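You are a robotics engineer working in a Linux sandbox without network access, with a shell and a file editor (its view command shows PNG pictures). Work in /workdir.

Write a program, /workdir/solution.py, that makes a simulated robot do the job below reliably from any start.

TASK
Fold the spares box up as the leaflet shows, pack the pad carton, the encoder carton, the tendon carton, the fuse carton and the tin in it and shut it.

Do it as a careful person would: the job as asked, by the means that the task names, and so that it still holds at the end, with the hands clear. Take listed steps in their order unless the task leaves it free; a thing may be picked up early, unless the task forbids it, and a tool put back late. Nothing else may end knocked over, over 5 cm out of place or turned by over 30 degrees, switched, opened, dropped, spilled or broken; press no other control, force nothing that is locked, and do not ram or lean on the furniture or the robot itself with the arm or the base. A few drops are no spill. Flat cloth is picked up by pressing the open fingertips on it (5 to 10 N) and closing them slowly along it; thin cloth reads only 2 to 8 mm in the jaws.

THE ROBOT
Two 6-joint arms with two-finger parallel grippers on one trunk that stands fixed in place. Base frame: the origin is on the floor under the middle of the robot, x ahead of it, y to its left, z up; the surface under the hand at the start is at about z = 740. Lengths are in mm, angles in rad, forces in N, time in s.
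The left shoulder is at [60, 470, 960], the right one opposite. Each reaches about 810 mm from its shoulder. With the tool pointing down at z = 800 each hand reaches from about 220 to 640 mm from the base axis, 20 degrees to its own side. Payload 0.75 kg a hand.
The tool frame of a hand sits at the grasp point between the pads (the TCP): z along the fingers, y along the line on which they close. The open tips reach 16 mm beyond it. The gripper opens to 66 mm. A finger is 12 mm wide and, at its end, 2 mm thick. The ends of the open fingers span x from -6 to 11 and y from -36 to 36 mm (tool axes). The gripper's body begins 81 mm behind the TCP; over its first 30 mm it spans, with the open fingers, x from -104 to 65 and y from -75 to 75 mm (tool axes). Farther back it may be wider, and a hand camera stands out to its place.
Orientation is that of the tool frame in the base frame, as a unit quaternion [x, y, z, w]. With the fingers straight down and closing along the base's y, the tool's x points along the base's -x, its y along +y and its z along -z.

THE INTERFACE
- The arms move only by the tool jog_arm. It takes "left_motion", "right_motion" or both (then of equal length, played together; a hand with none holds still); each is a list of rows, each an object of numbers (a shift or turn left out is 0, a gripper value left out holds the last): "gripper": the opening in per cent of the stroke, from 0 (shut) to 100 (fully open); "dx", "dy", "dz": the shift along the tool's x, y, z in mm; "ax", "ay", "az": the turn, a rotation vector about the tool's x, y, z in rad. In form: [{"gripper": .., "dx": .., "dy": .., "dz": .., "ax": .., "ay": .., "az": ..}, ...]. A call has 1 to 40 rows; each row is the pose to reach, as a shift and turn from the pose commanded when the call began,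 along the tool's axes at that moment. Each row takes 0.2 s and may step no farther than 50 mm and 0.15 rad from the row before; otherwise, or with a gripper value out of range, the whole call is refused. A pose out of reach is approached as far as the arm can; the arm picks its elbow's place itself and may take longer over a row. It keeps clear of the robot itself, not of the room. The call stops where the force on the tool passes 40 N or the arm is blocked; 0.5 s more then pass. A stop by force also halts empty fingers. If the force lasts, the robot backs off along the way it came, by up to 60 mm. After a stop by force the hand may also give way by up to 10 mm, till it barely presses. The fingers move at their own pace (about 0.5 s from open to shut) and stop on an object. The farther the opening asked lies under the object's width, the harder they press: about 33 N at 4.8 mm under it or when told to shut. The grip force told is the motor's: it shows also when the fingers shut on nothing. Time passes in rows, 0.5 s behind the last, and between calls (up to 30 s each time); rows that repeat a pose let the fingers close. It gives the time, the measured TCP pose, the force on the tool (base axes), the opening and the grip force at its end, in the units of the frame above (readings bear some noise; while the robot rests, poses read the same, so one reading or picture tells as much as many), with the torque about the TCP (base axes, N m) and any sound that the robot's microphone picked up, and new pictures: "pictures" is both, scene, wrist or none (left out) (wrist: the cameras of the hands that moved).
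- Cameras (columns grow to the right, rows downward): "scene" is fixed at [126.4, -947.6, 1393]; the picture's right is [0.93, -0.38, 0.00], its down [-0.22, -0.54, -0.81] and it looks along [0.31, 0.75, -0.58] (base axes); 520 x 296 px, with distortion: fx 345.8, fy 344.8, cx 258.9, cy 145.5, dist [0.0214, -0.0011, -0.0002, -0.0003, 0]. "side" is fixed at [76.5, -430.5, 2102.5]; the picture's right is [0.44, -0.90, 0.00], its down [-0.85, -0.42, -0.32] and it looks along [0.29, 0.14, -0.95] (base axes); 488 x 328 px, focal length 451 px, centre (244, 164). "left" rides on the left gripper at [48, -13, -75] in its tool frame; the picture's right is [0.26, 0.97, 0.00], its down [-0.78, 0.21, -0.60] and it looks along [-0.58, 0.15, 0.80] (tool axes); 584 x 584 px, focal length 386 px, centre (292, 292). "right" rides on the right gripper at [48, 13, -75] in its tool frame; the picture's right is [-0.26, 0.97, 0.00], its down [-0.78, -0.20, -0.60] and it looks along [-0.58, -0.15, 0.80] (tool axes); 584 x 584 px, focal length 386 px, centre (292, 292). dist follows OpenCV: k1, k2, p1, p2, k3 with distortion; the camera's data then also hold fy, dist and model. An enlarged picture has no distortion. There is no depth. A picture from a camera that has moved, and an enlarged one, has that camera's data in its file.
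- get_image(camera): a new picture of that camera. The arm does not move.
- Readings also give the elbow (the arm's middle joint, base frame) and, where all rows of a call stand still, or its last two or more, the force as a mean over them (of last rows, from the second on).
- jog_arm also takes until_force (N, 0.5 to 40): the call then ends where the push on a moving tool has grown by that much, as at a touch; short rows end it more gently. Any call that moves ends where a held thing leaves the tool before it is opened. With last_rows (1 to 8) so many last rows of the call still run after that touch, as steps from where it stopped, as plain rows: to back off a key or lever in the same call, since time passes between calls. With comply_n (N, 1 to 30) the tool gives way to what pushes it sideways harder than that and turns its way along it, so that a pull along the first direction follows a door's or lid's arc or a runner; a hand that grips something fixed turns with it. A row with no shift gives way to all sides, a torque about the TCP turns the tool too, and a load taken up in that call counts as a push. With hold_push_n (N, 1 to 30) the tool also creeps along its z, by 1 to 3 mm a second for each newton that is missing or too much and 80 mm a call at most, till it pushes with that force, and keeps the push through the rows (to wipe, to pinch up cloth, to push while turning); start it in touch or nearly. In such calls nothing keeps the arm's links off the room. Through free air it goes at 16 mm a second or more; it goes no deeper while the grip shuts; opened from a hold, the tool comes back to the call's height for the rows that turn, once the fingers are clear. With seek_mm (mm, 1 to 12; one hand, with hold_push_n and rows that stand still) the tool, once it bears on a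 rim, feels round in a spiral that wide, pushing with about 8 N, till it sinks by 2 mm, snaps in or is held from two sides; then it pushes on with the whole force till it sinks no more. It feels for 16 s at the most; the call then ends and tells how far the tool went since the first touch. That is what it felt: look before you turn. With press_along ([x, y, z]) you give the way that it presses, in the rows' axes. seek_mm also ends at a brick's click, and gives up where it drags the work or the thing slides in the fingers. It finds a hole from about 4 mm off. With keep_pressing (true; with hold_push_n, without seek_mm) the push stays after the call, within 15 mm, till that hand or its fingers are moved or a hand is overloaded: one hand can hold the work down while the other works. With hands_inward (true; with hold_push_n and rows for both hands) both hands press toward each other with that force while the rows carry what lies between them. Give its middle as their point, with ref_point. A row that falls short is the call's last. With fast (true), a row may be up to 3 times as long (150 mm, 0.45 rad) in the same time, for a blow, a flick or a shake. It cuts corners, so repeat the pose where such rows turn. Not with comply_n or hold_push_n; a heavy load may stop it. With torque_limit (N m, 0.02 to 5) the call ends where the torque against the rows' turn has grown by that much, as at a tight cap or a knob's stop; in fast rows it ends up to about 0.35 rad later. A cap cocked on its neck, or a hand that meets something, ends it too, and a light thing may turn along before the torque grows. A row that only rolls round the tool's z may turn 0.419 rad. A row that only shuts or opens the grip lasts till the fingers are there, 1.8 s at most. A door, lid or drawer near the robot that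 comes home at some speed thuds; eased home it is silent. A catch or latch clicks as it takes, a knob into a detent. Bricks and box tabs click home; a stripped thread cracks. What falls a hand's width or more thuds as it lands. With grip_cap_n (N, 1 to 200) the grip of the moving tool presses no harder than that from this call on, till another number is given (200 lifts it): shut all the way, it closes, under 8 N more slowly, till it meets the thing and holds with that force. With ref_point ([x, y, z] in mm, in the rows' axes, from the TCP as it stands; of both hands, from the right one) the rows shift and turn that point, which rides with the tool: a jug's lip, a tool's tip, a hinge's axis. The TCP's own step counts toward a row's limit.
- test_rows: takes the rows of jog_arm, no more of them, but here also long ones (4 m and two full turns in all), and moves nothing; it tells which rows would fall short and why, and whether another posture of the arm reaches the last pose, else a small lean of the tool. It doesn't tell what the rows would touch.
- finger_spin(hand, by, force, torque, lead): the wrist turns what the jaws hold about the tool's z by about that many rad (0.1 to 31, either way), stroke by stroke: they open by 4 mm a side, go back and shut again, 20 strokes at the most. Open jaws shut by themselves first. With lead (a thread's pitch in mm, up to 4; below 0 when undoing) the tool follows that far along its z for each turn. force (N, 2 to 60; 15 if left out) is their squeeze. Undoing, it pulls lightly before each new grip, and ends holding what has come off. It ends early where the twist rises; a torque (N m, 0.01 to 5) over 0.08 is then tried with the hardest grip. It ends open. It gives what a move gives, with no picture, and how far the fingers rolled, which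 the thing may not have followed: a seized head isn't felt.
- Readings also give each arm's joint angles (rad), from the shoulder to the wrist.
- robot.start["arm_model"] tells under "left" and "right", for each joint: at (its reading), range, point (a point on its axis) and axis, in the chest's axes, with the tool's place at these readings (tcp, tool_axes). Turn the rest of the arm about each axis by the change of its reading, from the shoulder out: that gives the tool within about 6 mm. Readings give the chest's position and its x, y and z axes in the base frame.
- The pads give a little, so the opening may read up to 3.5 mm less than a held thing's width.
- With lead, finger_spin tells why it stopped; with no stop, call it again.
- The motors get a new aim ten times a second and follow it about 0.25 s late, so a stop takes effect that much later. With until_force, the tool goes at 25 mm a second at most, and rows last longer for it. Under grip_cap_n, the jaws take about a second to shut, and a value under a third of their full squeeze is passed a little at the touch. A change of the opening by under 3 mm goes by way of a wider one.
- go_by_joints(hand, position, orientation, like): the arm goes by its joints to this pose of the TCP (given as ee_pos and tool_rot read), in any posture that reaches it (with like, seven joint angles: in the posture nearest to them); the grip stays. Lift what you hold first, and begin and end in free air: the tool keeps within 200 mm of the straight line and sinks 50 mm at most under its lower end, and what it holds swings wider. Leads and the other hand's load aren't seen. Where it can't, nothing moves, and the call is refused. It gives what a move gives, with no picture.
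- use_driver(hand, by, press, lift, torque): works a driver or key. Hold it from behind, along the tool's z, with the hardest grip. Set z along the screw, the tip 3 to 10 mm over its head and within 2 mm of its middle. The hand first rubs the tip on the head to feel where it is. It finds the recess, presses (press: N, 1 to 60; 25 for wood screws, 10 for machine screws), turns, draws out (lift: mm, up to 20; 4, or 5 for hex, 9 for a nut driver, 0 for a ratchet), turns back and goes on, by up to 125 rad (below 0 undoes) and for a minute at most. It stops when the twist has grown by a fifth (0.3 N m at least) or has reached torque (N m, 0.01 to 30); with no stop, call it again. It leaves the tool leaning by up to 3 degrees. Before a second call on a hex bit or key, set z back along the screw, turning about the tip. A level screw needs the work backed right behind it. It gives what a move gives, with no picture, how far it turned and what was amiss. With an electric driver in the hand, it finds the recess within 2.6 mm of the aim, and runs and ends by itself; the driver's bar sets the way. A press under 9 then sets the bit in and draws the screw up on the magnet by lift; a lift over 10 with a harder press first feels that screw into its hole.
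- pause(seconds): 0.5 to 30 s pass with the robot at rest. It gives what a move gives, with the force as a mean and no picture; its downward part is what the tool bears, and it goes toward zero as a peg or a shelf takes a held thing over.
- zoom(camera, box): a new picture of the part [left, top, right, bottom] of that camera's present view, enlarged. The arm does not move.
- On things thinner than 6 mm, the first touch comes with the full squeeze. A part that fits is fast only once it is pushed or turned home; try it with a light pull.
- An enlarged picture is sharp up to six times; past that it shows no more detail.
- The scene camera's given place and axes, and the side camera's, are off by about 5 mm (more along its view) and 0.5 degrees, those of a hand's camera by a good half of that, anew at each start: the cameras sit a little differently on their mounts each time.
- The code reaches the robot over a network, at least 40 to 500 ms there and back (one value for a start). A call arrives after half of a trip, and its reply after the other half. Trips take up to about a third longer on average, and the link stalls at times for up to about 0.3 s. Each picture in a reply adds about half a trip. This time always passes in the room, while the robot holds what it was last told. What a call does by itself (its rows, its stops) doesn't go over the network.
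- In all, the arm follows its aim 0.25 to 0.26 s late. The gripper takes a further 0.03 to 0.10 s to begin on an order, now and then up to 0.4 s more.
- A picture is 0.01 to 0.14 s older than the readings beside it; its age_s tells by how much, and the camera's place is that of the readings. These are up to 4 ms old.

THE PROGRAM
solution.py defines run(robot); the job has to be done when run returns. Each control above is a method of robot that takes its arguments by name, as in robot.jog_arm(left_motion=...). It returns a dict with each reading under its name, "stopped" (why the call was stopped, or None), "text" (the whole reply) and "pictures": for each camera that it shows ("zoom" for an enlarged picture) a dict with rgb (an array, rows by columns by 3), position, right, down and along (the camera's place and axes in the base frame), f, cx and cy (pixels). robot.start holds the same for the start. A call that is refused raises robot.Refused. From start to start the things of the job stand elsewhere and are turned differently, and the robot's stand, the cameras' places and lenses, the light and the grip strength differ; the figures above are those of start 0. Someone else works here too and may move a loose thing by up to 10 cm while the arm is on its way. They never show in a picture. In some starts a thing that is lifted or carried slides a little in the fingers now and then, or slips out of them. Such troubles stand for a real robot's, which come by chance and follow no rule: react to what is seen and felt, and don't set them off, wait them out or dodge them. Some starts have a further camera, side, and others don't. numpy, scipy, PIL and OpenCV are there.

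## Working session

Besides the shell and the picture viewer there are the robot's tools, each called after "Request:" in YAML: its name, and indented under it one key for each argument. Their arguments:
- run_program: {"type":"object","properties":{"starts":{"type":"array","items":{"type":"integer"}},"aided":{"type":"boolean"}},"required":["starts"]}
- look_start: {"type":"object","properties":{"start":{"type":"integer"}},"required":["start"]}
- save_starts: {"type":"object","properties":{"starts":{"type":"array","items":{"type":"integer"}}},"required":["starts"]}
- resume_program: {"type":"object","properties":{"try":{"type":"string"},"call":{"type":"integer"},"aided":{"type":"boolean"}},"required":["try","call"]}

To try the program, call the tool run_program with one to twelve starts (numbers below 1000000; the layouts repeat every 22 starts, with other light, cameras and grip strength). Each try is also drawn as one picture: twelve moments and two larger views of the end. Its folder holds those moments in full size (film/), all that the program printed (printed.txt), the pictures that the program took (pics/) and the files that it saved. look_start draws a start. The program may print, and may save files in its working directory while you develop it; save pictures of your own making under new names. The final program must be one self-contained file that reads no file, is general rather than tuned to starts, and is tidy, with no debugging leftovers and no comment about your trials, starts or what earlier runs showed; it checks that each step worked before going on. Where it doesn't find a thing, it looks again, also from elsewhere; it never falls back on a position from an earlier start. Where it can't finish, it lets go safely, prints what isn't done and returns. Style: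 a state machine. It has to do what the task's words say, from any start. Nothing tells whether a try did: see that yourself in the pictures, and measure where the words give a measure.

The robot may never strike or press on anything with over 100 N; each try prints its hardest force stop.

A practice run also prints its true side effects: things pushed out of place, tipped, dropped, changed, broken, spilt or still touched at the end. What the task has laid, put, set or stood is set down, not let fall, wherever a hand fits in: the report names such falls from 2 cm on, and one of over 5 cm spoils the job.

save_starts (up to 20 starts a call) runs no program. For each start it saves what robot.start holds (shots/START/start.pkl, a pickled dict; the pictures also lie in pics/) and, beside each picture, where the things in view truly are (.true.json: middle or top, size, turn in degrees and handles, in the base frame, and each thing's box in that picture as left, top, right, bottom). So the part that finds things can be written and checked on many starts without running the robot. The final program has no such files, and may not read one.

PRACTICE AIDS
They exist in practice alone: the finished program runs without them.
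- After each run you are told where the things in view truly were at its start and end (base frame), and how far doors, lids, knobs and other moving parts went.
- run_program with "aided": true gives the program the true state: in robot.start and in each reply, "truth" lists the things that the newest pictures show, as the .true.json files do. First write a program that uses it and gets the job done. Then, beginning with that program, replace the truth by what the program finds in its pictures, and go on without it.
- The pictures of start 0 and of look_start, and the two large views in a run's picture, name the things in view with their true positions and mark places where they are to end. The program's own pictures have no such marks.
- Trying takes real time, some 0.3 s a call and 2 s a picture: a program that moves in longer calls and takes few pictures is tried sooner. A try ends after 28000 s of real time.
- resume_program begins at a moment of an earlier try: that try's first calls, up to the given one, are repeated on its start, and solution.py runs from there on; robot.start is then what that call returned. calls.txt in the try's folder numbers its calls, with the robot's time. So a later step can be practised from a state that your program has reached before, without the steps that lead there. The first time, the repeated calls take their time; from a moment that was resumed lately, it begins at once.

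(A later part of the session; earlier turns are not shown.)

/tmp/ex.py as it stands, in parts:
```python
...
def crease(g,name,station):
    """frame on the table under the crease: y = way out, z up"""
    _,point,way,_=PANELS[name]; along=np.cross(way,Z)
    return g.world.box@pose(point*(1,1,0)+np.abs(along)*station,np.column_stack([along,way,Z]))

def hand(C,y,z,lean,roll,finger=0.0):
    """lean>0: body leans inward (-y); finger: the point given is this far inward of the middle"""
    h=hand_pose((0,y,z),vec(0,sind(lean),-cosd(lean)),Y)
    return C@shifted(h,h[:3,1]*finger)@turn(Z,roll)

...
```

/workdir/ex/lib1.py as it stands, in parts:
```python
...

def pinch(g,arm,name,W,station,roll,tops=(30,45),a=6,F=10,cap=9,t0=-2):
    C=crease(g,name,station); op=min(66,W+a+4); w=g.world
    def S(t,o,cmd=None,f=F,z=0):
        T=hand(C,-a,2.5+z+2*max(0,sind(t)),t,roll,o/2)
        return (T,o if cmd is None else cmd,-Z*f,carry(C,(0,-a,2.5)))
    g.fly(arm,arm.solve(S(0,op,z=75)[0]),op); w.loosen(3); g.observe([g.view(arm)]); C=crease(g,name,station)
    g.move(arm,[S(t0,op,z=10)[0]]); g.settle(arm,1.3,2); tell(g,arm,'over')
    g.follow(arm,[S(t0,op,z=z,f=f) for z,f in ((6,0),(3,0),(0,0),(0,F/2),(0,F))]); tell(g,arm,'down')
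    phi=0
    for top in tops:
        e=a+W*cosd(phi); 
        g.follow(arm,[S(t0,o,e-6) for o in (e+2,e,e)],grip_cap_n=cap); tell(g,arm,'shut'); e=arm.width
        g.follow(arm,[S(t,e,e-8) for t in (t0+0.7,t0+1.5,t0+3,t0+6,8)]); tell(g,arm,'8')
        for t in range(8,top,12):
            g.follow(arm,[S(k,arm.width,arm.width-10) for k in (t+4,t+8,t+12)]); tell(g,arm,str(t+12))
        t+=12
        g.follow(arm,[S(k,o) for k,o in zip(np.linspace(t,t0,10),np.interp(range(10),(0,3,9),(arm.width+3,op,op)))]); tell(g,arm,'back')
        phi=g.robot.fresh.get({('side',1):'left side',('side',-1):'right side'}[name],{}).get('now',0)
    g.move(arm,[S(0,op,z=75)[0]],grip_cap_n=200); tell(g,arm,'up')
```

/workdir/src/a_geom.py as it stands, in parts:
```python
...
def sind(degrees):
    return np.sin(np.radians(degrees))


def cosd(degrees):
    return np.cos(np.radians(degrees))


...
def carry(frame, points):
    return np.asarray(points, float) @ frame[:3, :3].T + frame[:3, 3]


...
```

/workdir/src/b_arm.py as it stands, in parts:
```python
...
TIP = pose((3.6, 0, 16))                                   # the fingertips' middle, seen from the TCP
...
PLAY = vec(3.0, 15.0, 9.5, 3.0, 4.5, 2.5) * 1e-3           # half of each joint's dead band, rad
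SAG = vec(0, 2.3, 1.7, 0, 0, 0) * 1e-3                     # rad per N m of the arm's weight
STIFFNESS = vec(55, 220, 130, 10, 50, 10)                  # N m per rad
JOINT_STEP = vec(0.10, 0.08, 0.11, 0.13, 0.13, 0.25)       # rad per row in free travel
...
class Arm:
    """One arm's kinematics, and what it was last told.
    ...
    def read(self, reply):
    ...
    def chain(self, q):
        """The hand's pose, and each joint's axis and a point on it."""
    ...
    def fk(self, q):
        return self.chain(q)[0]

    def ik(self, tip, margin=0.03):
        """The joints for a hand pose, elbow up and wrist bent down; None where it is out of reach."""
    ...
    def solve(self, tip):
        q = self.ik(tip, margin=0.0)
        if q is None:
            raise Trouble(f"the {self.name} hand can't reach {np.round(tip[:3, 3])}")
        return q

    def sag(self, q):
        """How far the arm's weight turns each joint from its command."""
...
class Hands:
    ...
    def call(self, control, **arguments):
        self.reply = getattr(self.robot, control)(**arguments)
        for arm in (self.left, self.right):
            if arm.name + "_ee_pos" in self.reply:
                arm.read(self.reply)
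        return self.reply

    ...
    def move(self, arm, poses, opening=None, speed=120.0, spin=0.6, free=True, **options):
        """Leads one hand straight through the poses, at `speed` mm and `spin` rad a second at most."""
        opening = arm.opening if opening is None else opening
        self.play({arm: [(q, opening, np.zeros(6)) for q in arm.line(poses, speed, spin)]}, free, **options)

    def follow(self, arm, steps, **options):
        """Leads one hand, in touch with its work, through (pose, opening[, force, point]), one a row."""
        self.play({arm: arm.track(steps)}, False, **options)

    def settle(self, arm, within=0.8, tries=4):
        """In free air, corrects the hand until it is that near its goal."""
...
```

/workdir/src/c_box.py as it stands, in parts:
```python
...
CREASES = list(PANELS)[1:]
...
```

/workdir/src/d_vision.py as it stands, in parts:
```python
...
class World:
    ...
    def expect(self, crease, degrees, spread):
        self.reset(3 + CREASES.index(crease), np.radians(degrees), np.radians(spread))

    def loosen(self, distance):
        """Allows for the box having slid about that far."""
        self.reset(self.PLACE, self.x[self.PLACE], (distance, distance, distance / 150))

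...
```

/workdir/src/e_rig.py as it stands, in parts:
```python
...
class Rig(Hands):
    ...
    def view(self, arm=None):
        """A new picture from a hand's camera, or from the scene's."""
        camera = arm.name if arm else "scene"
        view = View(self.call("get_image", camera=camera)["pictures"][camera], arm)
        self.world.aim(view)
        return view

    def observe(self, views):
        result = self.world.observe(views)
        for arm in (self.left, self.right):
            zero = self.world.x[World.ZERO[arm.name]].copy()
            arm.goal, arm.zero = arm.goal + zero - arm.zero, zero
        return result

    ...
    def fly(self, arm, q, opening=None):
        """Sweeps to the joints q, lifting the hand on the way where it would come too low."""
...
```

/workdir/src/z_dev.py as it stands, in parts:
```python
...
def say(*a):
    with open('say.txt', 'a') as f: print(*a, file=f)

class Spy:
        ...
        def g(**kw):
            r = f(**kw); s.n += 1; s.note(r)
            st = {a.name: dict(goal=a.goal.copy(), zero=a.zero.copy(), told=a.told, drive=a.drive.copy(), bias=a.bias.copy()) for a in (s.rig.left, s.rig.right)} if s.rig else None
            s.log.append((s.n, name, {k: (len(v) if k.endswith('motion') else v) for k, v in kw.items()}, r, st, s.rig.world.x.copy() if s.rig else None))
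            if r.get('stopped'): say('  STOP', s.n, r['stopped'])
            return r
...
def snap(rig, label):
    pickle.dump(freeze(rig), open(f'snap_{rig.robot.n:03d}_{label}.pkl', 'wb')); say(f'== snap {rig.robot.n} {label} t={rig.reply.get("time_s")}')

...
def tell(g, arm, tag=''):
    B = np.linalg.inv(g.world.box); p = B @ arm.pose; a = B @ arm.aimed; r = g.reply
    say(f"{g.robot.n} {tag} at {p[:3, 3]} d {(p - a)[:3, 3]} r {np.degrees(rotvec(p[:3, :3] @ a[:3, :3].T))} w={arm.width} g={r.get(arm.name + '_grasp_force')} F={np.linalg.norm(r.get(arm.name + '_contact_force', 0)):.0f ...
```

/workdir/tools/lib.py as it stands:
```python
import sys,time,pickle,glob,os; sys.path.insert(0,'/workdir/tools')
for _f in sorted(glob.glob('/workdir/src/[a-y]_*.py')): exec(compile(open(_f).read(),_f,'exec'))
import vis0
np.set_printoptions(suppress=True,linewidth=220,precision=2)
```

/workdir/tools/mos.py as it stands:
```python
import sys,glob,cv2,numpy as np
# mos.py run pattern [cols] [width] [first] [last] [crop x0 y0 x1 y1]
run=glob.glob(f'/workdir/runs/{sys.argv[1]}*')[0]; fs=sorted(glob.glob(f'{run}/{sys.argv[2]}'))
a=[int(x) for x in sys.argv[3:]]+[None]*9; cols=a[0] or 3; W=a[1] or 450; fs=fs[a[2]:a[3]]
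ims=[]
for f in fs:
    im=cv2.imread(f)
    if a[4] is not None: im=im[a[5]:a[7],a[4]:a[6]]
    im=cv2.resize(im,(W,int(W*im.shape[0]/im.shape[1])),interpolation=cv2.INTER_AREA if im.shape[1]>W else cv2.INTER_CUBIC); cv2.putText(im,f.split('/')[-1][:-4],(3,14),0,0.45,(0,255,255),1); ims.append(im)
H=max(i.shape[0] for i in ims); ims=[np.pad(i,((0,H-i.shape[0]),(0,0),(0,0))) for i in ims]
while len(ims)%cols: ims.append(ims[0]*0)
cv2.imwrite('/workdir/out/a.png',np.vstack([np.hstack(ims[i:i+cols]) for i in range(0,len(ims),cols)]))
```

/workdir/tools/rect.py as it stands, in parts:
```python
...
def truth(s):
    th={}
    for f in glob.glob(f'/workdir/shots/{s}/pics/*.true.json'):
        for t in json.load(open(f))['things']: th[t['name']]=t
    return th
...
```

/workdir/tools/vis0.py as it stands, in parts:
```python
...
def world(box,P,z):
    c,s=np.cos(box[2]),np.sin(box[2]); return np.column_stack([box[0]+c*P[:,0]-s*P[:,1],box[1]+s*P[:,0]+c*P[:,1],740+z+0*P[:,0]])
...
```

Request:
resume_program:
  try: "020_start14"
  call: 38
  aided: true

```text
start 14: the program ran to its end; ended at 90 s after 13 calls; force stops 0; side effects: spares box is still touched; picture: runs/023_start14/film.png
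truly, at the start (base frame, mm): spares box middle [352.0, -164.0, 741.0], turned -176.0 degrees; pad carton middle [352.0, 107.0, 749.0], turned 105.0 degrees; spares box inside top [352.0, -166.0, 743.0], turned -176.0 degrees; encoder carton middle [333.0, 206.0, 750.0], turned 29.0 degrees; tendon carton middle [562.0, 183.0, 749.0], turned -138.0 degrees; fuse carton middle [433.0, 133.0, 749.0], turned 119.0 degrees; tin middle [636.0, 120.0, 749.0], turned 178.0 degrees; spares box right side middle [245.0, -172.0, 741.0], turned to -0.0 degrees (shut 90.0, open 0.0); spares box front wall middle [343.0, -52.0, 741.0], turned to -0.0 degrees (shut 90.0, open 0.0); spares box right front ear middle [237.0, -60.0, 741.0], turned to -0.0 degrees (shut 90.0, open 0.0); spares box wall top middle [341.0, -23.0, 741.0], turned to -0.0 degrees (shut 90.0, open 0.0); spares box back wall middle [361.0, -276.0, 741.0], turned to -0.0 degrees (shut 90.0, open 0.0); spares box left side middle [459.0, -155.0, 741.0], turned to -0.0 degrees (shut 90.0, open 0.0); spares box inner wall middle [339.0, 5.0, 741.0], turned to -0.0 degrees (shut 90.0, open 0.0); spares box right back ear middle [254.0, -284.0, 741.0], turned to 0.0 degrees (shut 90.0, open 0.0); spares box left front ear middle [450.0, -43.0, 741.0], turned to -0.0 degrees (shut 90.0, open 0.0)
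truly, at the end (base frame, mm): spares box middle [393.0, -138.0, 741.0], turned 179.0 degrees; pad carton middle [352.0, 107.0, 749.0], turned 105.0 degrees; spares box inside top [393.0, -140.0, 743.0], turned 179.0 degrees; encoder carton middle [333.0, 206.0, 750.0], turned 29.0 degrees; tendon carton middle [562.0, 183.0, 749.0], turned -138.0 degrees; fuse carton middle [433.0, 133.0, 749.0], turned 119.0 degrees; tin middle [636.0, 120.0, 749.0], turned 178.0 degrees; spares box right side middle [286.0, -137.0, 741.0], turned to 0.1 degrees (shut 90.0, open 0.0); spares box right front ear middle [287.0, -24.0, 742.0], turned to 0.2 degrees (shut 90.0, open 0.0); spares box right back ear middle [285.0, -249.0, 742.0], turned to 0.8 degrees (shut 90.0, open 0.0); spares box front wall middle [394.0, -26.0, 742.0], turned to 0.2 degrees (shut 90.0, open 0.0); spares box back wall middle [392.0, -250.0, 741.0], turned to 0.1 degrees (shut 90.0, open 0.0); spares box wall top middle [395.0, 3.0, 742.0], turned to 0.0 degrees (shut 90.0, open 0.0); spares box inner wall middle [395.0, 32.0, 742.0], turned to 0.0 degrees (shut 90.0, open 0.0); spares box left side middle [500.0, -139.0, 742.0], turned to 0.2 degrees (shut 90.0, open 0.0); spares box right lid wing middle [294.0, -360.0, 742.0], turned to 0.1 degrees (shut 90.0, open 0.0)
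truly, parts that move: spares box right side turns from 90 (shut) to 0 (open) degrees: -0 at the start, -0 to 0.2 on the way, 0.1 at the end; spares box front wall turns from 90 (shut) to 0 (open) degrees: -0 at the start, -0 to 0.2 on the way, 0.2 at the end; spares box right front ear turns from 90 (shut) to 0 (open) degrees: -0 at the start, -0 to 0.2 on the way, 0.2 at the end; spares box wall top turns from 90 (shut) to 0 (open) degrees: -0 at the start, -0 to -0 on the way, 0 at the end; spares box back wall turns from 90 (shut) to 0 (open) degrees: -0 at the start, -0 to 0.1 on the way, 0.1 at the end; spares box left side turns from 90 (shut) to 0 (open) degrees: -0 at the start, -0 to 0.2 on the way, 0.2 at the end; spares box inner wall turns from 90 (shut) to 0 (open) degrees: -0 at the start, -0 to -0 on the way, 0 at the end; spares box right back ear turns from 90 (shut) to 0 (open) degrees: 0 at the start, 0 to 0.8 on the way, 0.8 at the end
```

```bash
cd /workdir && cat runs/023*/say.txt; python3 tools/mos.py 023 'pics/*zoom.png' 5 300
```

```text
42 over at [-105.6    1.1   12. ] d [0.3 1.1 0.6] r [ 0.3 -0.2 -0.1] w=60.8 g=0.1 F=7 |  | box [398.0, -134.0, 741.0] 179.0 tilt 0
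43 down at [-105.6    0.7    1.8] d [0.4 0.7 0.3] r [ 0.3  0.5 -0.2] w=61.7 g=2.9 F=21 |  | box [398.0, -134.0, 741.0] 179.0 tilt 0
45 shut at [-104.9    0.     2. ] d [-1.   0.   0.5] r [ 0.5  0.6 -0.2] w=57.9 g=8.8 F=19 |  | box [397.0, -135.0, 741.0] 179.0 tilt 0
47 wait at [-105.    -0.1    2. ] d [-1.1 -0.1  0.5] r [ 0.4  0.6 -0. ] w=57.9 g=8.7 F=19 |  | box [397.0, -135.0, 741.0] 179.0 tilt 0
48 -1.5 at [-105.    -0.1    2. ] d [-1.1 -0.1  0.2] r [ 0.4  0.1 -0. ] w=57.9 g=8.7 F=17 |  | box [397.0, -135.0, 741.0] 179.0 tilt 0
49 -1 at [-105.7   -0.9    2.6] d [-1.8 -0.9  0.6] r [0.4 0.3 0.3] w=57.7 g=8.6 F=15 |  | box [396.0, -135.0, 741.0] 179.0 tilt 0
50 -0.5 at [-105.    -3.4    2.6] d [-1.  -3.4  0.4] r [-0.1  0.6 -0.1] w=48.7 g=1.1 F=18 | right back ear=0.8 | box [393.0, -138.0, 741.0] 179.0 tilt 0
== snap 51 end t=None
```

View /workdir/out/a.png

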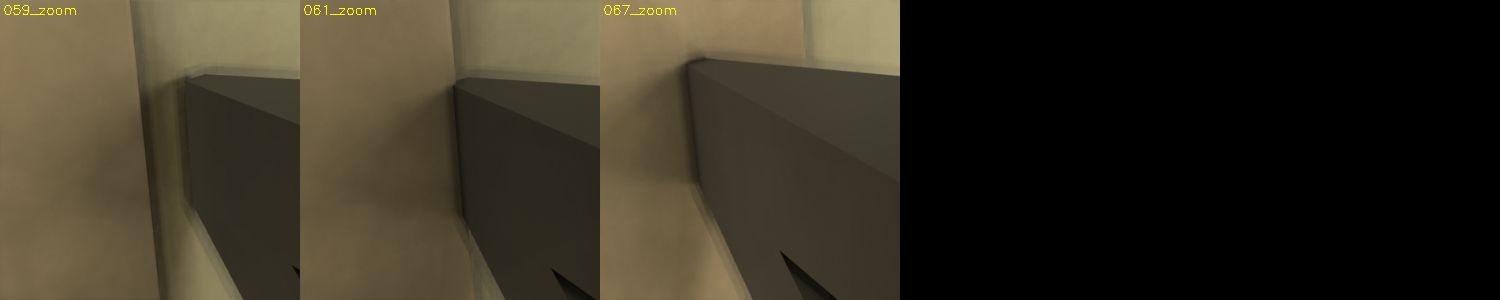

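```bash
cd /workdir && cat > ex/p8.py <<'E'
def vee(g,arm,name,station,roll,y):
    C=crease(g,name,station)
    def S(t,f=10,z=0): return (hand(C,y,2.5+z+abs(33*sind(t)),t,roll),66,-Z*f,carry(C,(0,y,2.5)))
    g.fly(arm,arm.solve(S(0,z=65)[0]),66); out=[]
    for t in (-3,-1.5,0,1.5,3):
        g.move(arm,[S(t,z=6)[0]]); g.follow(arm,[S(t,z=z,f=f) for z,f in ((3,0),(0,0),(0,5),(0,10))])
        P=np.linalg.inv(C)@arm.pose; s=np.sign(P[1,1]); out.append((round(np.degrees(np.arcsin(P[2,1]*s)),2),round(P[2,3],2)))
    say(name,y,[tuple(map(float,o)) for o in out]); g.move(arm,[S(0,z=65)[0]])
def test(g,arm,name,W,station,roll,a=14,F=10,cap=9,t0=-3.6,top=44):
    C=crease(g,name,station); op=min(66,W+a); w=g.world
    def SB(t,o,y,cmd=None,f=F,z=0):
        return (hand(C,y,max(0,2.5+o*sind(t))+z,t,roll,-o/2),o if cmd is None else cmd,-Z*f,carry(C,(0,y-o,2.5)))
    g.fly(arm,arm.solve(SB(0,op,W,z=75)[0]),op); w.loosen(3); g.observe([g.view(arm)]); C=crease(g,name,station)
    g.move(arm,[SB(t0,op,W+4,z=8)[0]]); 
    g.follow(arm,[SB(t0,op,y,z=z,f=f) for y,z,f in ((W+4,4,0),(W+4,0,0),(W+4,0,2),(W+1,0,2),(W-2,0,2),(W-3,0,2))]); tell(g,arm,'down')
    o=op; y=W-2
    for t in t0+np.arange(0,2.6,0.6):
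        o-=3.2; g.follow(arm,[SB(t,o+3.2,y),SB(t,o,y),SB(t,o,y)],grip_cap_n=cap); tell(g,arm,'%.1f'%t)
        if g.reply[arm.name+'_grasp_force']>5: break
    e=arm.width; P=np.linalg.inv(C)@arm.pose; a=e/2-P[1,3]
    def S(t,o,cmd=None,f=F,z=0):
        return (hand(C,-a,2.5+z+2*max(0,sind(t)),t,roll,o/2),o if cmd is None else cmd,-Z*f,carry(C,(0,-a,2.5)))
    for t in (t,t+0.7,t+1.5,t+3,8,20,32,top):
        g.follow(arm,[S(t,e,e-9)]*2); tell(g,arm,'%.1f'%t)
        if g.reply[arm.name+'_grasp_force']<2: break
    g.follow(arm,[S(t,e,e+3,f=0),S(t,e,e+3,z=10,f=0)]); g.move(arm,[S(0,op,z=75)[0]],opening=66,grip_cap_n=200); tell(g,arm,'up')
def experiment(g):
    L,R,w=g.left,g.right,g.world
    vee(g,R,('side',-1),0,0,10); vee(g,R,('side',1),0,np.pi,10)
    test(g,R,('side',-1),51.1,0,0)
    test(g,R,('side',1),51.1,0,np.pi)
E
./b ex/p8.py 020_start14 38
```

```text
896 lines
```

Request:
resume_program:
  try: "020_start14"
  call: 38
  aided: true

```text
start 14: the program ran to its end; ended at 143 s after 52 calls; force stops 0; side effects: none; picture: runs/024_start14/film.png
truly, at the start (base frame, mm): spares box middle [352.0, -164.0, 741.0], turned -176.0 degrees; pad carton middle [352.0, 107.0, 749.0], turned 105.0 degrees; spares box inside top [352.0, -166.0, 743.0], turned -176.0 degrees; encoder carton middle [333.0, 206.0, 750.0], turned 29.0 degrees; tendon carton middle [562.0, 183.0, 749.0], turned -138.0 degrees; fuse carton middle [433.0, 133.0, 749.0], turned 119.0 degrees; tin middle [636.0, 120.0, 749.0], turned 178.0 degrees; spares box right side middle [245.0, -172.0, 741.0], turned to -0.0 degrees (shut 90.0, open 0.0); spares box front wall middle [343.0, -52.0, 741.0], turned to -0.0 degrees (shut 90.0, open 0.0); spares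 box right front ear middle [237.0, -60.0, 741.0], turned to -0.0 degrees (shut 90.0, open 0.0); spares box wall top middle [341.0, -23.0, 741.0], turned to -0.0 degrees (shut 90.0, open 0.0); spares box back wall middle [361.0, -276.0, 741.0], turned to -0.0 degrees (shut 90.0, open 0.0); spares box left side middle [459.0, -155.0, 741.0], turned to -0.0 degrees (shut 90.0, open 0.0); spares box inner wall middle [339.0, 5.0, 741.0], turned to -0.0 degrees (shut 90.0, open 0.0); spares box right back ear middle [254.0, -284.0, 741.0], turned to 0.0 degrees (shut 90.0, open 0.0); spares box left front ear middle [450.0, -43.0, 741.0], turned to -0.0 degrees (shut 90.0, open 0.0)
truly, at the end (base frame, mm): spares box middle [385.0, -144.0, 742.0], turned -180.0 degrees; pad carton middle [352.0, 107.0, 749.0], turned 105.0 degrees; spares box inside top [385.0, -146.0, 743.0], turned -180.0 degrees; encoder carton middle [333.0, 206.0, 750.0], turned 29.0 degrees; tendon carton middle [562.0, 183.0, 749.0], turned -138.0 degrees; fuse carton middle [433.0, 133.0, 749.0], turned 119.0 degrees; tin middle [636.0, 120.0, 749.0], turned 178.0 degrees; spares box left side middle [492.0, -144.0, 745.0], turned to 7.5 degrees (shut 90.0, open 0.0); spares box left front ear middle [492.0, -31.0, 745.0], turned to -0.0 degrees (shut 90.0, open 0.0); spares box left back ear middle [492.0, -256.0, 745.0], turned to 0.2 degrees (shut 90.0, open 0.0); spares box front wall middle [385.0, -32.0, 742.0], turned to 0.1 degrees (shut 90.0, open 0.0); spares box back wall middle [386.0, -257.0, 741.0], turned to -0.0 degrees (shut 90.0, open 0.0); spares box wall top middle [385.0, -3.0, 742.0], turned to -0.0 degrees (shut 90.0, open 0.0); leaflet middle [697.0, -181.0, 873.0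], turned -97.0 degrees; spares box inner wall middle [385.0, 25.0, 742.0], turned to -0.0 degrees (shut 90.0, open 0.0); spares box right side middle [278.0, -145.0, 742.0], turned to 0.1 degrees (shut 90.0, open 0.0)
truly, parts that move: spares box right side turns from 90 (shut) to 0 (open) degrees: -0 at the start, -0.2 to 3.4 on the way, 0.1 at the end; spares box front wall turns from 90 (shut) to 0 (open) degrees: -0 at the start, -0 to 0.1 on the way, 0.1 at the end; spares box right front ear turns from 90 (shut) to 0 (open) degrees: -0 at the start, -0 to 0.2 on the way, 0.2 at the end; spares box wall top turns from 90 (shut) to 0 (open) degrees: -0 at the start, -0 to -0 on the way, -0 at the end; spares box back wall turns from 90 (shut) to 0 (open) degrees: -0 at the start, -0 to 0.1 on the way, -0 at the end; spares box left side turns from 90 (shut) to 0 (open) degrees: -0 at the start, -0 to 25.2 on the way, 7.5 at the end; spares box inner wall turns from 90 (shut) to 0 (open) degrees: -0 at the start, -0 to -0 on the way, -0 at the end; spares box right back ear turns from 90 (shut) to 0 (open) degrees: 0 at the start, 0 to 0.4 on the way, 0.4 at the end
```

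```bash
cd /workdir && cat runs/024*/say.txt
```

```text
('side', -1) 10 [(-2.4, 3.47), (-1.5, 3.28), (-0.32, 2.63), (1.16, 3.51), (2.77, 4.69)]
('side', 1) 10 [(-2.32, 2.64), (-1.39, 2.68), (-0.12, 3.41), (1.46, 4.35), (2.5, 4.88)]
66 down at [-104.8   -4.2    1. ] d [-7.8 -4.2 -1. ] r [-0.5  0.8 -0.1] w=65.9 g=0.1 F=20 |  | box [387.0, -144.0, 741.0] -180.0 tilt 0
67 -3.6 at [-103.9   -4.3    1.2] d [-4.3 -4.3 -0.7] r [-0.5  0.8 -0.1] w=63.4 g=1.5 F=22 |  | box [386.0, -144.0, 741.0] -180.0 tilt 0
68 -3.0 at [-103.    -4.1    1.6] d [-1.8 -4.1  0. ] r [-0.1  0.7 -0.6] w=61.2 g=7.0 F=21 |  | box [386.0, -144.0, 741.0] -180.0 tilt 0
69 -3.0 at [-103.    -4.2    1.6] d [-0.1 -4.2  0.7] r [-0.1  0.7 -0.6] w=60.7 g=6.4 F=26 |  | box [386.0, -144.0, 741.0] -180.0 tilt 0
70 -2.3 at [-102.9   -4.1    1.7] d [ 0.  -4.1  0.4] r [ 0.1  0.3 -0.6] w=60.7 g=6.2 F=26 | right side=0.6 | box [386.0, -144.0, 741.0] -180.0 tilt 0
71 -1.5 at [-102.9   -4.2    2.3] d [ 0.1 -4.2  0.6] r [ 0.   0.2 -0.6] w=60.7 g=6.3 F=24 | right side=1.5 | box [386.0, -144.0, 741.0] -180.0 tilt 0
72 0.0 at [-103.    -4.1    2.8] d [-0.  -4.1  0.3] r [ 0.   0.4 -0.7] w=60.9 g=6.3 F=23 | right side=3.4 | box [386.0, -144.0, 741.0] -180.0 tilt 0
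73 8.0 at [-100.6   -4.7    6.7] d [ 2.1 -4.7 -0.3] r [-0.1 -0.1 -0. ] w=54.3 g=0.5 F=19 |  | box [385.0, -144.0, 741.0] -180.0 tilt 0
75 up at [-106.6   -0.7   76.7] d [-1.6 -0.7 -0.8] r [-0.1  0.1  0.3] w=64.0 g=0.1 F=12 |  | box [386.0, -143.0, 741.0] -180.0 tilt 0
79 down at [104.4  -2.1   3. ] d [ 7.4 -2.1  0.9] r [ 0.1 -1.2  0.6] w=65.2 g=2.9 F=23 |  | box [386.0, -143.0, 741.0] -180.0 tilt 0
80 -3.6 at [104.4  -2.3   2.8] d [ 4.8 -2.3  0.9] r [-0.4 -1.4  0.7] w=63.7 g=3.7 F=17 |  | box [387.0, -144.0, 741.0] -180.0 tilt 0
81 -3.0 at [104.   -2.4   2.7] d [ 2.8 -2.4  1.2] r [-0.4 -0.9  0.7] w=60.8 g=5.1 F=24 |  | box [387.0, -144.0, 741.0] -180.0 tilt 0
82 -3.0 at [104.   -2.4   2.7] d [ 0.  -2.4  1.8] r [-0.4 -0.7  0.6] w=58.8 g=7.7 F=25 |  | box [388.0, -144.0, 741.0] -180.0 tilt 0
83 -2.3 at [104.1  -2.3   2.7] d [ 0.1 -2.3  1.4] r [-0.5 -0.1  0.6] w=58.7 g=6.9 F=25 |  | box [388.0, -144.0, 741.0] -180.0 tilt 0
84 -1.5 at [104.1  -2.5   3.1] d [ 0.1 -2.5  1.4] r [-0.5 -0.2  0.7] w=58.4 g=7.1 F=26 | left side=1.3 | box [388.0, -144.0, 741.0] -180.0 tilt 0
85 0.0 at [104.   -2.4   3.8] d [-0.1 -2.4  1.3] r [-0.5 -0.1  0.6] w=58.4 g=7.0 F=24 | left side=3.0 | box [388.0, -144.0, 741.0] -180.0 tilt 0
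86 8.0 at [103.5  -2.4   7.6] d [-0.2 -2.4  0.6] r [0.  0.4 0.6] w=58.3 g=5.8 F=25 | left side=11.8 | box [388.0, -144.0, 741.0] -180.0 tilt 0
87 20.0 at [101.5  -2.7  13.7] d [-0.7 -2.7  0.1] r [-0.   0.6  0.3] w=57.2 g=6.3 F=24 | left side=25.2 | box [388.0, -144.0, 741.0] -180.0 tilt 0
88 32.0 at [96.1 -4.1 17.1] d [-3.3 -4.1 -2.6] r [ 0.9  1.4 -2.3] w=49.6 g=0.0 F=18 | left side=7.5 | box [388.0, -144.0, 741.0] 180.0 tilt 0
90 up at [106.3  -2.6  77. ] d [ 0.2 -2.6 -0.5] r [-0.  -0.1 -0.2] w=63.3 g=0.0 F=17 | left side=7.5 | box [385.0, -144.0, 742.0] -180.0 tilt 0
== snap 90 end t=142.8
```

```bash
cd /workdir && python3 - <<'E'
s=open('ex/lib1.py').read()
s=s[:s.index('def pinch(')]+'''
TN={('side',1):'left side',('side',-1):'right side','inner':'inner wall','rim':'wall top','front':'front wall','back':'back wall','lid':'lid','flap':'lid flap',('wing',1):'left lid wing',('wing',-1):'right lid wing',
    ('ear',1,1):'left front ear',('ear',-1,1):'right front ear',('ear',1,-1):'left back ear',('ear',-1,-1):'right back ear'}
def now(g,name): return g.robot.truth.get(TN[name],{}).get('now',0)
def sync(g):
    """dev: take the creases from truth"""
    for n in CREASES: g.world.expect(n,now(g,n),0.3)

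def pinch(g,arm,name,W,station,roll,phi,top,a=11,F=15,cap=12,final=None,bias=3):
    C=crease(g,name,station); w=g.world
    def S(t,o,cmd=None,f=F,z=0,b=0):
        return (hand(C,-a,2.5+z+2*max(0,sind(t)),t,roll,o/2),o if cmd is None else cmd,-Z*f-C[:3,1]*b,carry(C,(0,-a,2.5)))
    reach=a+W*cosd(phi)+0.087*W*sind(phi); op=min(66,reach+4); t0=-3.2 if phi<4 else 0
    g.fly(arm,arm.solve(S(0,op,z=75)[0]),op); w.loosen(3); sync(g); g.observe([g.view(arm)]); C=crease(g,name,station)
    g.move(arm,[S(t0,op,z=10)[0]]); g.settle(arm,1.5,2)
    g.follow(arm,[S(t0,op,z=z,f=f) for z,f in ((6,0),(3,0),(1,0),(0,F/3),(0,F*2/3))])
    g.follow(arm,[S(t0,o,op-9) for o in (op-2,op-4,op-4)],grip_cap_n=cap); tell(g,arm,'shut')
    e=arm.width; a=e/2-(np.linalg.inv(C)@arm.pose)[1,3]; h=max(0,W*sind(phi)-2)
    def width(t):
        f=np.linspace(0,150,151); E=np.c_[a+W*cosd(f),W*sind(f)]; ww=np.sqrt(np.maximum((E**2).sum(1)-h*h,1)); th=np.degrees(np.arctan2(E[:,1],E[:,0])-np.arctan2(h,ww))
        return np.interp(t,th,ww)
    ts=np.r_[t0+np.cumsum([0.5,0.5,0.7,1,1.5,2]),np.arange(t0+9,top,3.),top]
    low=width(top)-width(0)+e-6
    for part in np.array_split(ts,2):
        g.follow(arm,[S(t,width(t)-width(0)+e,low,b=bias) for t in part]); tell(g,arm,'%.0f'%part[-1])
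    if final is not None:
        g.follow(arm,[S(top,o) for o in np.r_[np.arange(arm.width-4,final+3,-4),final,final]]); tell(g,arm,'final')
    o=arm.width; o2=min(66,o+(8 if phi<20 else 25))
    g.follow(arm,[S(top,o,o+4,f=3),S(top,o+4,o+4,f=0,z=3),S(top,o2,z=8,f=0),S(top*0.8,o2,z=20,f=0)])
    g.move(arm,[S(top/2,66,z=55)[0],S(0,66,z=75)[0]],opening=66,grip_cap_n=200); tell(g,arm,'up')
    return now(g,name)
'''
open('ex/lib1.py','w').write(s)
E
cat > ex/p8.py <<'E'
def experiment(g):
    L,R,w=g.left,g.right,g.world
    for n,roll in ((('side',-1),0),(('side',1),np.pi)):
        phi=0
        for k in range(6):
            phi=pinch(g,R,n,51.1,0,roll,phi,24 if phi<4 else 44,final=None if phi<22 else 22 if phi<50 else 12)
            snap(g,'p')
            if phi>75: break
E
./b ex/p8.py 020_start14 38
```

```text
885 lines
```

Request:
resume_program:
  try: "020_start14"
  call: 38
  aided: true

```text
start 14: the program ran to its end; ended at 107 s after 20 calls; force stops 1, the hardest at 43 N; side effects: spares box is still touched; picture: runs/025_start14/film.png
truly, at the start (base frame, mm): spares box middle [352.0, -164.0, 741.0], turned -176.0 degrees; pad carton middle [352.0, 107.0, 749.0], turned 105.0 degrees; spares box inside top [352.0, -166.0, 743.0], turned -176.0 degrees; encoder carton middle [333.0, 206.0, 750.0], turned 29.0 degrees; tendon carton middle [562.0, 183.0, 749.0], turned -138.0 degrees; fuse carton middle [433.0, 133.0, 749.0], turned 119.0 degrees; tin middle [636.0, 120.0, 749.0], turned 178.0 degrees; spares box right side middle [245.0, -172.0, 741.0], turned to -0.0 degrees (shut 90.0, open 0.0); spares box front wall middle [343.0, -52.0, 741.0], turned to -0.0 degrees (shut 90.0, open 0.0); spares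 box right front ear middle [237.0, -60.0, 741.0], turned to -0.0 degrees (shut 90.0, open 0.0); spares box wall top middle [341.0, -23.0, 741.0], turned to -0.0 degrees (shut 90.0, open 0.0); spares box back wall middle [361.0, -276.0, 741.0], turned to -0.0 degrees (shut 90.0, open 0.0); spares box left side middle [459.0, -155.0, 741.0], turned to -0.0 degrees (shut 90.0, open 0.0); spares box inner wall middle [339.0, 5.0, 741.0], turned to -0.0 degrees (shut 90.0, open 0.0); spares box right back ear middle [254.0, -284.0, 741.0], turned to 0.0 degrees (shut 90.0, open 0.0); spares box left front ear middle [450.0, -43.0, 741.0], turned to -0.0 degrees (shut 90.0, open 0.0)
truly, at the end (base frame, mm): spares box middle [400.0, -135.0, 741.0], turned -178.0 degrees; pad carton middle [352.0, 107.0, 749.0], turned 105.0 degrees; spares box inside top [400.0, -136.0, 743.0], turned -178.0 degrees; encoder carton middle [333.0, 206.0, 750.0], turned 29.0 degrees; tendon carton middle [562.0, 183.0, 749.0], turned -138.0 degrees; fuse carton middle [433.0, 133.0, 749.0], turned 119.0 degrees; tin middle [636.0, 120.0, 749.0], turned 178.0 degrees; spares box right side middle [295.0, -138.0, 752.0], turned to 24.0 degrees (shut 90.0, open 0.0); spares box right front ear middle [292.0, -25.0, 752.0], turned to 0.1 degrees (shut 90.0, open 0.0); spares box right back ear middle [299.0, -250.0, 752.0], turned to 0.3 degrees (shut 90.0, open 0.0); spares box front wall middle [397.0, -22.0, 742.0], turned to 0.1 degrees (shut 90.0, open 0.0); spares box back wall middle [404.0, -247.0, 742.0], turned to 0.1 degrees (shut 90.0, open 0.0); spares box wall top middle [396.0, 7.0, 742.0], turned to 0.0 degrees (shut 90.0, open 0.0); spares box inner wall middle [395.0,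 35.0, 742.0], turned to 0.0 degrees (shut 90.0, open 0.0); spares box left side middle [507.0, -131.0, 742.0], turned to 0.2 degrees (shut 90.0, open 0.0); spares box left front ear middle [504.0, -19.0, 742.0], turned to -0.0 degrees (shut 90.0, open 0.0)
truly, parts that move: spares box right side turns from 90 (shut) to 0 (open) degrees: -0 at the start, -0 to 56.8 on the way, 24 at the end; spares box front wall turns from 90 (shut) to 0 (open) degrees: -0 at the start, -0 to 0.1 on the way, 0.1 at the end; spares box right front ear turns from 90 (shut) to 0 (open) degrees: -0 at the start, -0 to 0.1 on the way, 0.1 at the end; spares box wall top turns from 90 (shut) to 0 (open) degrees: -0 at the start, -0 to -0 on the way, 0 at the end; spares box back wall turns from 90 (shut) to 0 (open) degrees: -0 at the start, -0 to 0.2 on the way, 0.1 at the end; spares box left side turns from 90 (shut) to 0 (open) degrees: -0 at the start, -0 to 0.2 on the way, 0.2 at the end; spares box inner wall turns from 90 (shut) to 0 (open) degrees: -0 at the start, -0 to -0 on the way, 0 at the end; spares box right back ear turns from 90 (shut) to 0 (open) degrees: 0 at the start, 0 to 0.3 on the way, 0.3 at the end
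```

```bash
cd /workdir && cat runs/025*/say.txt
```

```text
45 shut at [-102.3   -1.     1.4] d [-0.9 -1.   0.6] r [ 0.5  0.8 -0.6] w=61.0 g=11.9 F=31 | right side=0.6 | box [397.0, -135.0, 741.0] 179.0 tilt 0
46 6 at [-102.2   -1.2    5.3] d [-0.1 -1.2 -0.5] r [-0.1 -1.4 -0.4] w=60.7 g=11.3 F=25 | right side=8.9 | box [398.0, -135.0, 741.0] 179.0 tilt 0
47 24 at [-97.2  -2.9  13.9] d [ 2.  -2.9 -1.6] r [-1.9 -3.   1.8] w=59.0 g=12.4 F=29 | right side=28.9 | box [399.0, -134.0, 741.0] -179.0 tilt 0
49 up at [-106.9    0.7   80.4] d [-2.1  0.7  2.9] r [ 0.2  0.1 -0. ] w=66.0 g=0.0 F=13 | right side=8.8 | box [400.0, -134.0, 741.0] -179.0 tilt 0
== snap 49 p t=94.6
55 shut at [-102.    -1.5    3.1] d [-0.6 -1.5  0.6] r [ 0.4  0.4 -0.1] w=61.9 g=10.3 F=27 | right side=8.9 | box [398.0, -135.0, 741.0] -179.0 tilt 0
56 18 at [-99.1  -2.2  11.3] d [ 0.9 -2.2 -1.2] r [-1.2 -2.5  1.2] w=60.3 g=11.0 F=26 | right side=27.8 | box [399.0, -134.0, 741.0] -179.0 tilt 0
57 44 at [-91.1  -3.2  21.5] d [ 0.7 -3.2 -2.4] r [-2.4 -4.8  3.8] w=55.8 g=9.7 F=36 | right side=56.8 | box [400.0, -134.0, 741.0] -178.0 tilt 0
  STOP 58 stopped in row 2 (right hand): the force on the tool passed its limit at 43 N (the readings are from after the stop); the commanded pose is now the measured one
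py", line 881, in experiment
    phi=pinch(g,R,n,51.1,0,roll,phi,24 if phi<4 else 44,final=None if phi<22 else 22 if phi<50 else 12)
  File "solution.py", line 873, in pinch
    g.follow(arm,[S(top,o,o+4,f=3),S(top,o+4,o+4,f=0,z=3),S(top,o2,z=8,f=0),S(top*0.8,o2,z=20,f=0)])
  File "solution.py", line 311, in follow
    self.play({arm: arm.track(steps)}, False, **options)
  File "solution.py", line 297, in play
    raise Trouble(reply["stopped"] or next(l for l in reply["text"].split("\n") if "out of reach" in l))
<run_path>.Trouble: stopped in row 2 (right hand): the force on the tool passed its limit at 43 N (the readings are from after the stop); the commanded pose is now the measured one

== snap 58 end t=106.6
```

```bash
cd /workdir && cat > tools/kfit.py <<'E'
exec(open('/workdir/tools/lib.py').read())
from scipy.optimize import least_squares
D=[]
for run in sorted(glob.glob('runs/02[1-9]*')):
    s=int(run.split('start')[1]); st=pickle.load(open(f'shots/{s}/start.pkl','rb')); log=pickle.load(open(f'{run}/log.pkl','rb')); h='right'
    A=Arm(st,h)
    for n,name,kw,r,S,x in log:
        if name!='jog_arm' or h+'_motion' not in kw or r['stopped']: continue
        A.read(r); qc=A.ik(S[h]['told']@TIP,margin=-1); tip,ax,pt=A.chain(A.motors); T=A.fk(A.motors+S[h]['zero'])
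        side=-np.sign(T[2,1]); low=T[2,3]+T[2,1]*side*A.width/2
        if low>745 or abs(T[2,1])<0.08: continue
        p=carry(tip,(0,side*A.width/2,0)); J=np.cross(ax,(p-pt)/1000); e=qc+A.sag(A.motors)-A.motors
        D.append((J,e,np.array(r[h+'_contact_force']))); print(run[5:8],n,'e',(e*1e3).round(0),'lev',J[:,2].round(2),r[h+'_contact_force'],r[h+'_ft_torque'])
def res(p,out=False):
    kp=np.r_[p[0],220,p[1:5]]; o=[];Fs=[]
    for J,e,_ in D:
        M=J/kp[:,None]/(PLAY+.003)[:,None]; y=e/(PLAY+.003); F=np.linalg.lstsq(M,y,rcond=None)[0]; o.append(M@F-y); Fs.append(F)
    return (np.array(o),np.array(Fs)) if out else np.ravel(o)
r=least_squares(res,[55,130,10,50,10],bounds=(1,500)); print(r.x); o,F=res(r.x,1); print(np.c_[o,F].round(1))
E
python3 tools/kfit.py
```

```text
021 45 e [-1. 36. 13.  8.  8.  1.] lev [ 0.   -0.42 -0.2  -0.    0.01  0.  ] [-3.6, -2.6, 20.3] [0.14, -0.66, 0.08]
021 46 e [-10.  40.   2. -10.  10.  -3.] lev [ 0.   -0.42 -0.18  0.02  0.05  0.  ] [-5.4, -2.0, 20.1] [0.14, -0.5, -0.03]
021 47 e [-16.  37.   5. -17.  -6.   5.] lev [ 0.   -0.41 -0.15  0.04  0.09  0.  ] [-4.0, 1.0, 18.2] [0.06, -0.03, 0.05]
021 48 e [-26.  41.   3. -22. -18.  -2.] lev [ 0.   -0.41 -0.13  0.06  0.12  0.  ] [-6.7, -0.8, 21.8] [0.11, -0.21, -0.1]
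024 73 e [ 7. 38. 15.  8.  5.  5.] lev [ 0.   -0.41 -0.19 -0.    0.01  0.  ] [-1.2, -3.1, 19.0] [0.34, -0.73, -0.06]
024 86 e [ 9. 43. 24. -4. -8. 24.] lev [ 0.   -0.52 -0.25 -0.01  0.01 -0.  ] [8.4, 6.6, 22.6] [-0.23, 1.19, 0.03]
024 87 e [10. 43. 26. 12.  6. 28.] lev [ 0.   -0.52 -0.27 -0.03 -0.02 -0.  ] [11.4, 8.5, 19.7] [-0.19, 0.85, 0.02]
024 88 e [ 9. 41. 27.  8. -1.  4.] lev [ 0.   -0.51 -0.27 -0.05 -0.   -0.  ] [7.4, 5.5, 15.0] [-0.04, 0.02, -0.21]
025 47 e [-43.  49.  15. -23. -10. -31.] lev [ 0.   -0.43 -0.18  0.02  0.05  0.  ] [-5.2, 6.2, 27.6] [-0.17, -0.55, -0.18]
025 56 e [-40.  48.  11. -16.  -2. -35.] lev [ 0.   -0.43 -0.19  0.01  0.03  0.  ] [-9.4, -1.6, 24.2] [0.2, -0.82, -0.42]
025 57 e [-56.  62.   3. -41. -14. -19.] lev [ 0.   -0.42 -0.15  0.04  0.11  0.  ] [-14.1, -1.1, 32.7] [0.0, -0.52, -0.19]
[134.62 284.26 124.07 387.38   1.  ]
[[  0.6  -0.    0.1  -1.2  -1.    0.   -1.5  -0.8 -17.6]
 [ -0.1  -0.4   0.7   0.4  -1.7   0.    2.6  -1.8 -17.5]
 [ -0.2  -0.    0.4   0.3   0.2  -0.    3.6  -4.2 -19.1]
 [ -0.1  -0.2   0.5  -0.2   1.6  -0.1   5.3  -6.9 -19.3]
 [  0.3  -0.1   0.2  -0.6  -0.5   0.   -4.3  -0.8 -18.2]
 [ -0.6   0.1  -0.4   1.2   1.2   0.   -3.   -0.7 -17.6]
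 [  0.2   0.2  -0.1  -0.4  -0.4  -0.   -6.5  -1.6 -17.6]
 [ -0.1  -0.1  -0.4   0.5   0.3   0.   -5.9  -2.  -14.7]
 [  0.1   0.3  -0.5  -0.1   0.1   0.   14.8  -3.2 -31.5]
 [  0.3   0.1  -0.2  -0.4  -0.7   0.   13.9  -1.9 -29. ]
 [ -0.1  -0.    0.2   0.2  -0.2   0.   19.2  -5.2 -37.6]]
```

```bash
cd /workdir && sed -i 's/^STIFFNESS = vec(55, 220, 130, 10, 50, 10) /STIFFNESS = vec(75, 220, 170, 60, 100, 10)/' src/b_arm.py && python3 - <<'E'
s=open('ex/lib1.py').read()
s=s.replace("final=None,bias=3):","final=None,bias=2,hold=0):")
s=s.replace("""    o=arm.width; o2""","""    if hold: g.call('pause',seconds=hold); tell(g,arm,'held')
    o=arm.width; o2""")
s=s.replace("[S(top,o,o+4,f=3),","[S(top,o,o+4,f=F/2),S(top,o,o+4,f=F/6,z=1),")
open('ex/lib1.py','w').write(s)
E
cat > ex/p8.py <<'E'
def experiment(g):
    L,R,w=g.left,g.right,g.world
    n=('side',-1); phi=8.8; g.call('get_image',camera='right')
    for top,final,hold in ((44,None,0),(40,22,0),(40,22,25),(44,10,0),(48,3,0)):
        phi=pinch(g,R,n,51.1,0,0,phi,top,final=final,hold=hold,F=11,cap=10); snap(g,'p')
E
./b ex/p8.py 025_start14 49
```

```text
883 lines
```

Request:
resume_program:
  try: "025_start14"
  call: 49
  aided: true

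```text
start 14: the program ran to its end; ended at 122 s after 20 calls; force stops 1, the hardest at 40 N; side effects: spares box right side is still touched; picture: runs/026_start14/film.png
truly, at the start (base frame, mm): spares box middle [352.0, -164.0, 741.0], turned -176.0 degrees; pad carton middle [352.0, 107.0, 749.0], turned 105.0 degrees; spares box inside top [352.0, -166.0, 743.0], turned -176.0 degrees; encoder carton middle [333.0, 206.0, 750.0], turned 29.0 degrees; tendon carton middle [562.0, 183.0, 749.0], turned -138.0 degrees; fuse carton middle [433.0, 133.0, 749.0], turned 119.0 degrees; tin middle [636.0, 120.0, 749.0], turned 178.0 degrees; spares box right side middle [245.0, -172.0, 741.0], turned to -0.0 degrees (shut 90.0, open 0.0); spares box front wall middle [343.0, -52.0, 741.0], turned to -0.0 degrees (shut 90.0, open 0.0); spares box right front ear middle [237.0, -60.0, 741.0], turned to -0.0 degrees (shut 90.0, open 0.0); spares box wall top middle [341.0, -23.0, 741.0], turned to -0.0 degrees (shut 90.0, open 0.0); spares box back wall middle [361.0, -276.0, 741.0], turned to -0.0 degrees (shut 90.0, open 0.0); spares box left side middle [459.0, -155.0, 741.0], turned to -0.0 degrees (shut 90.0, open 0.0); spares box inner wall middle [339.0, 5.0, 741.0], turned to -0.0 degrees (shut 90.0, open 0.0); spares box right back ear middle [254.0, -284.0, 741.0], turned to 0.0 degrees (shut 90.0, open 0.0); spares box left front ear middle [450.0, -43.0, 741.0], turned to -0.0 degrees (shut 90.0, open 0.0)
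truly, at the end (base frame, mm): spares box middle [410.0, -133.0, 741.0], turned -179.0 degrees; pad carton middle [352.0, 107.0, 749.0], turned 105.0 degrees; spares box inside top [410.0, -135.0, 743.0], turned -179.0 degrees; encoder carton middle [333.0, 206.0, 750.0], turned 29.0 degrees; tendon carton middle [562.0, 183.0, 749.0], turned -138.0 degrees; fuse carton middle [433.0, 133.0, 749.0], turned 119.0 degrees; tin middle [636.0, 120.0, 749.0], turned 178.0 degrees; spares box right side middle [319.0, -134.0, 765.0], turned to 67.9 degrees (shut 90.0, open 0.0); spares box right front ear middle [317.0, -22.0, 765.0], turned to 0.1 degrees (shut 90.0, open 0.0); spares box right back ear middle [320.0, -246.0, 765.0], turned to 0.3 degrees (shut 90.0, open 0.0); spares box front wall middle [408.0, -21.0, 742.0], turned to 0.2 degrees (shut 90.0, open 0.0); spares box back wall middle [411.0, -245.0, 741.0], turned to 0.0 degrees (shut 90.0, open 0.0); spares box wall top middle [408.0, 8.0, 742.0], turned to -0.0 degrees (shut 90.0, open 0.0); spares box inner wall middle [408.0, 37.0, 742.0], turned to -0.0 degrees (shut 90.0, open 0.0); spares box left side middle [517.0, -131.0, 742.0], turned to 0.3 degrees (shut 90.0, open 0.0); spares box left front ear middle [515.0, -19.0, 742.0], turned to 0.0 degrees (shut 90.0, open 0.0)
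truly, parts that move: spares box right side turns from 90 (shut) to 0 (open) degrees: -0 at the start, -0 to 75.5 on the way, 67.9 at the end; spares box front wall turns from 90 (shut) to 0 (open) degrees: -0 at the start, -0 to 0.4 on the way, 0.2 at the end; spares box right front ear turns from 90 (shut) to 0 (open) degrees: -0 at the start, -0 to 0.1 on the way, 0.1 at the end; spares box wall top turns from 90 (shut) to 0 (open) degrees: -0 at the start, -0 to -0 on the way, -0 at the end; spares box back wall turns from 90 (shut) to 0 (open) degrees: -0 at the start, -0 to 0.1 on the way, 0 at the end; spares box left side turns from 90 (shut) to 0 (open) degrees: -0 at the start, -0 to 0.3 on the way, 0.3 at the end; spares box inner wall turns from 90 (shut) to 0 (open) degrees: -0 at the start, -0 to -0 on the way, -0 at the end; spares box right back ear turns from 90 (shut) to 0 (open) degrees: 0 at the start, 0 to 0.3 on the way, 0.3 at the end
```

```bash
cd /workdir && cat runs/026*/say.txt
```

```text
56 shut at [-101.3   -2.     3. ] d [ 0.1 -2.   0.5] r [-0.1  0.2  0. ] w=62.1 g=8.2 F=22 | right side=9.1 | box [399.0, -134.0, 741.0] -179.0 tilt 0
57 18 at [-99.   -1.8  12.5] d [ 0.3 -1.8 -0.1] r [-0.1 -0.7  0.1] w=60.3 g=8.2 F=21 | right side=30.5 | box [399.0, -134.0, 741.0] -179.0 tilt 0
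58 44 at [-92.8  -2.4  22. ] d [-1.9 -2.4 -1.9] r [-0.2 -0.3  0. ] w=51.9 g=5.3 F=21 | right side=57.7 | box [401.0, -135.0, 741.0] -179.0 tilt 0
60 up at [-103.4   -0.7   78.5] d [-0.1 -0.7  1. ] r [ 0.4 -0.1  0.1] w=65.9 g=0.1 F=14 | right side=25.8 | box [402.0, -134.0, 741.0] -179.0 tilt 0
== snap 60 p t=109.5
66 shut at [-98.7   0.5   2.9] d [1.2 0.5 0.4] r [ 0.3 -0.   0.5] w=57.8 g=8.3 F=19 | right side=26.1 | box [401.0, -135.0, 741.0] -179.0 tilt 0
67 15 at [-96.2   0.5  10.2] d [ 0.6  0.5 -0.1] r [ 0.3 -0.5  0.6] w=54.9 g=8.6 F=19 | right side=45.3 | box [401.0, -135.0, 741.0] -179.0 tilt 0
68 40 at [-90.8  -0.   18.8] d [-1.5 -0.  -1.4] r [-0.   0.2  0.2] w=46.3 g=5.9 F=21 | right side=75.5 | box [401.0, -135.0, 741.0] -179.0 tilt 0
  STOP 69 stopped in row 7 (right hand): the force on the tool passed its limit at 40 N (the readings are from after the stop); the commanded pose is now the measured one
olution.py", line 881, in experiment
    phi=pinch(g,R,n,51.1,0,0,phi,top,final=final,hold=hold,F=11,cap=10); snap(g,'p')
  File "solution.py", line 871, in pinch
    g.follow(arm,[S(top,o) for o in np.r_[np.arange(arm.width-4,final+3,-4),final,final]]); tell(g,arm,'final')
  File "solution.py", line 311, in follow
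    self.play({arm: arm.track(steps)}, False, **options)
  File "solution.py", line 297, in play
    raise Trouble(reply["stopped"] or next(l for l in reply["text"].split("\n") if "out of reach" in l))
<run_path>.Trouble: stopped in row 7 (right hand): the force on the tool passed its limit at 40 N (the readings are from after the stop); the commanded pose is now the measured one

== snap 69 end t=122.3
```

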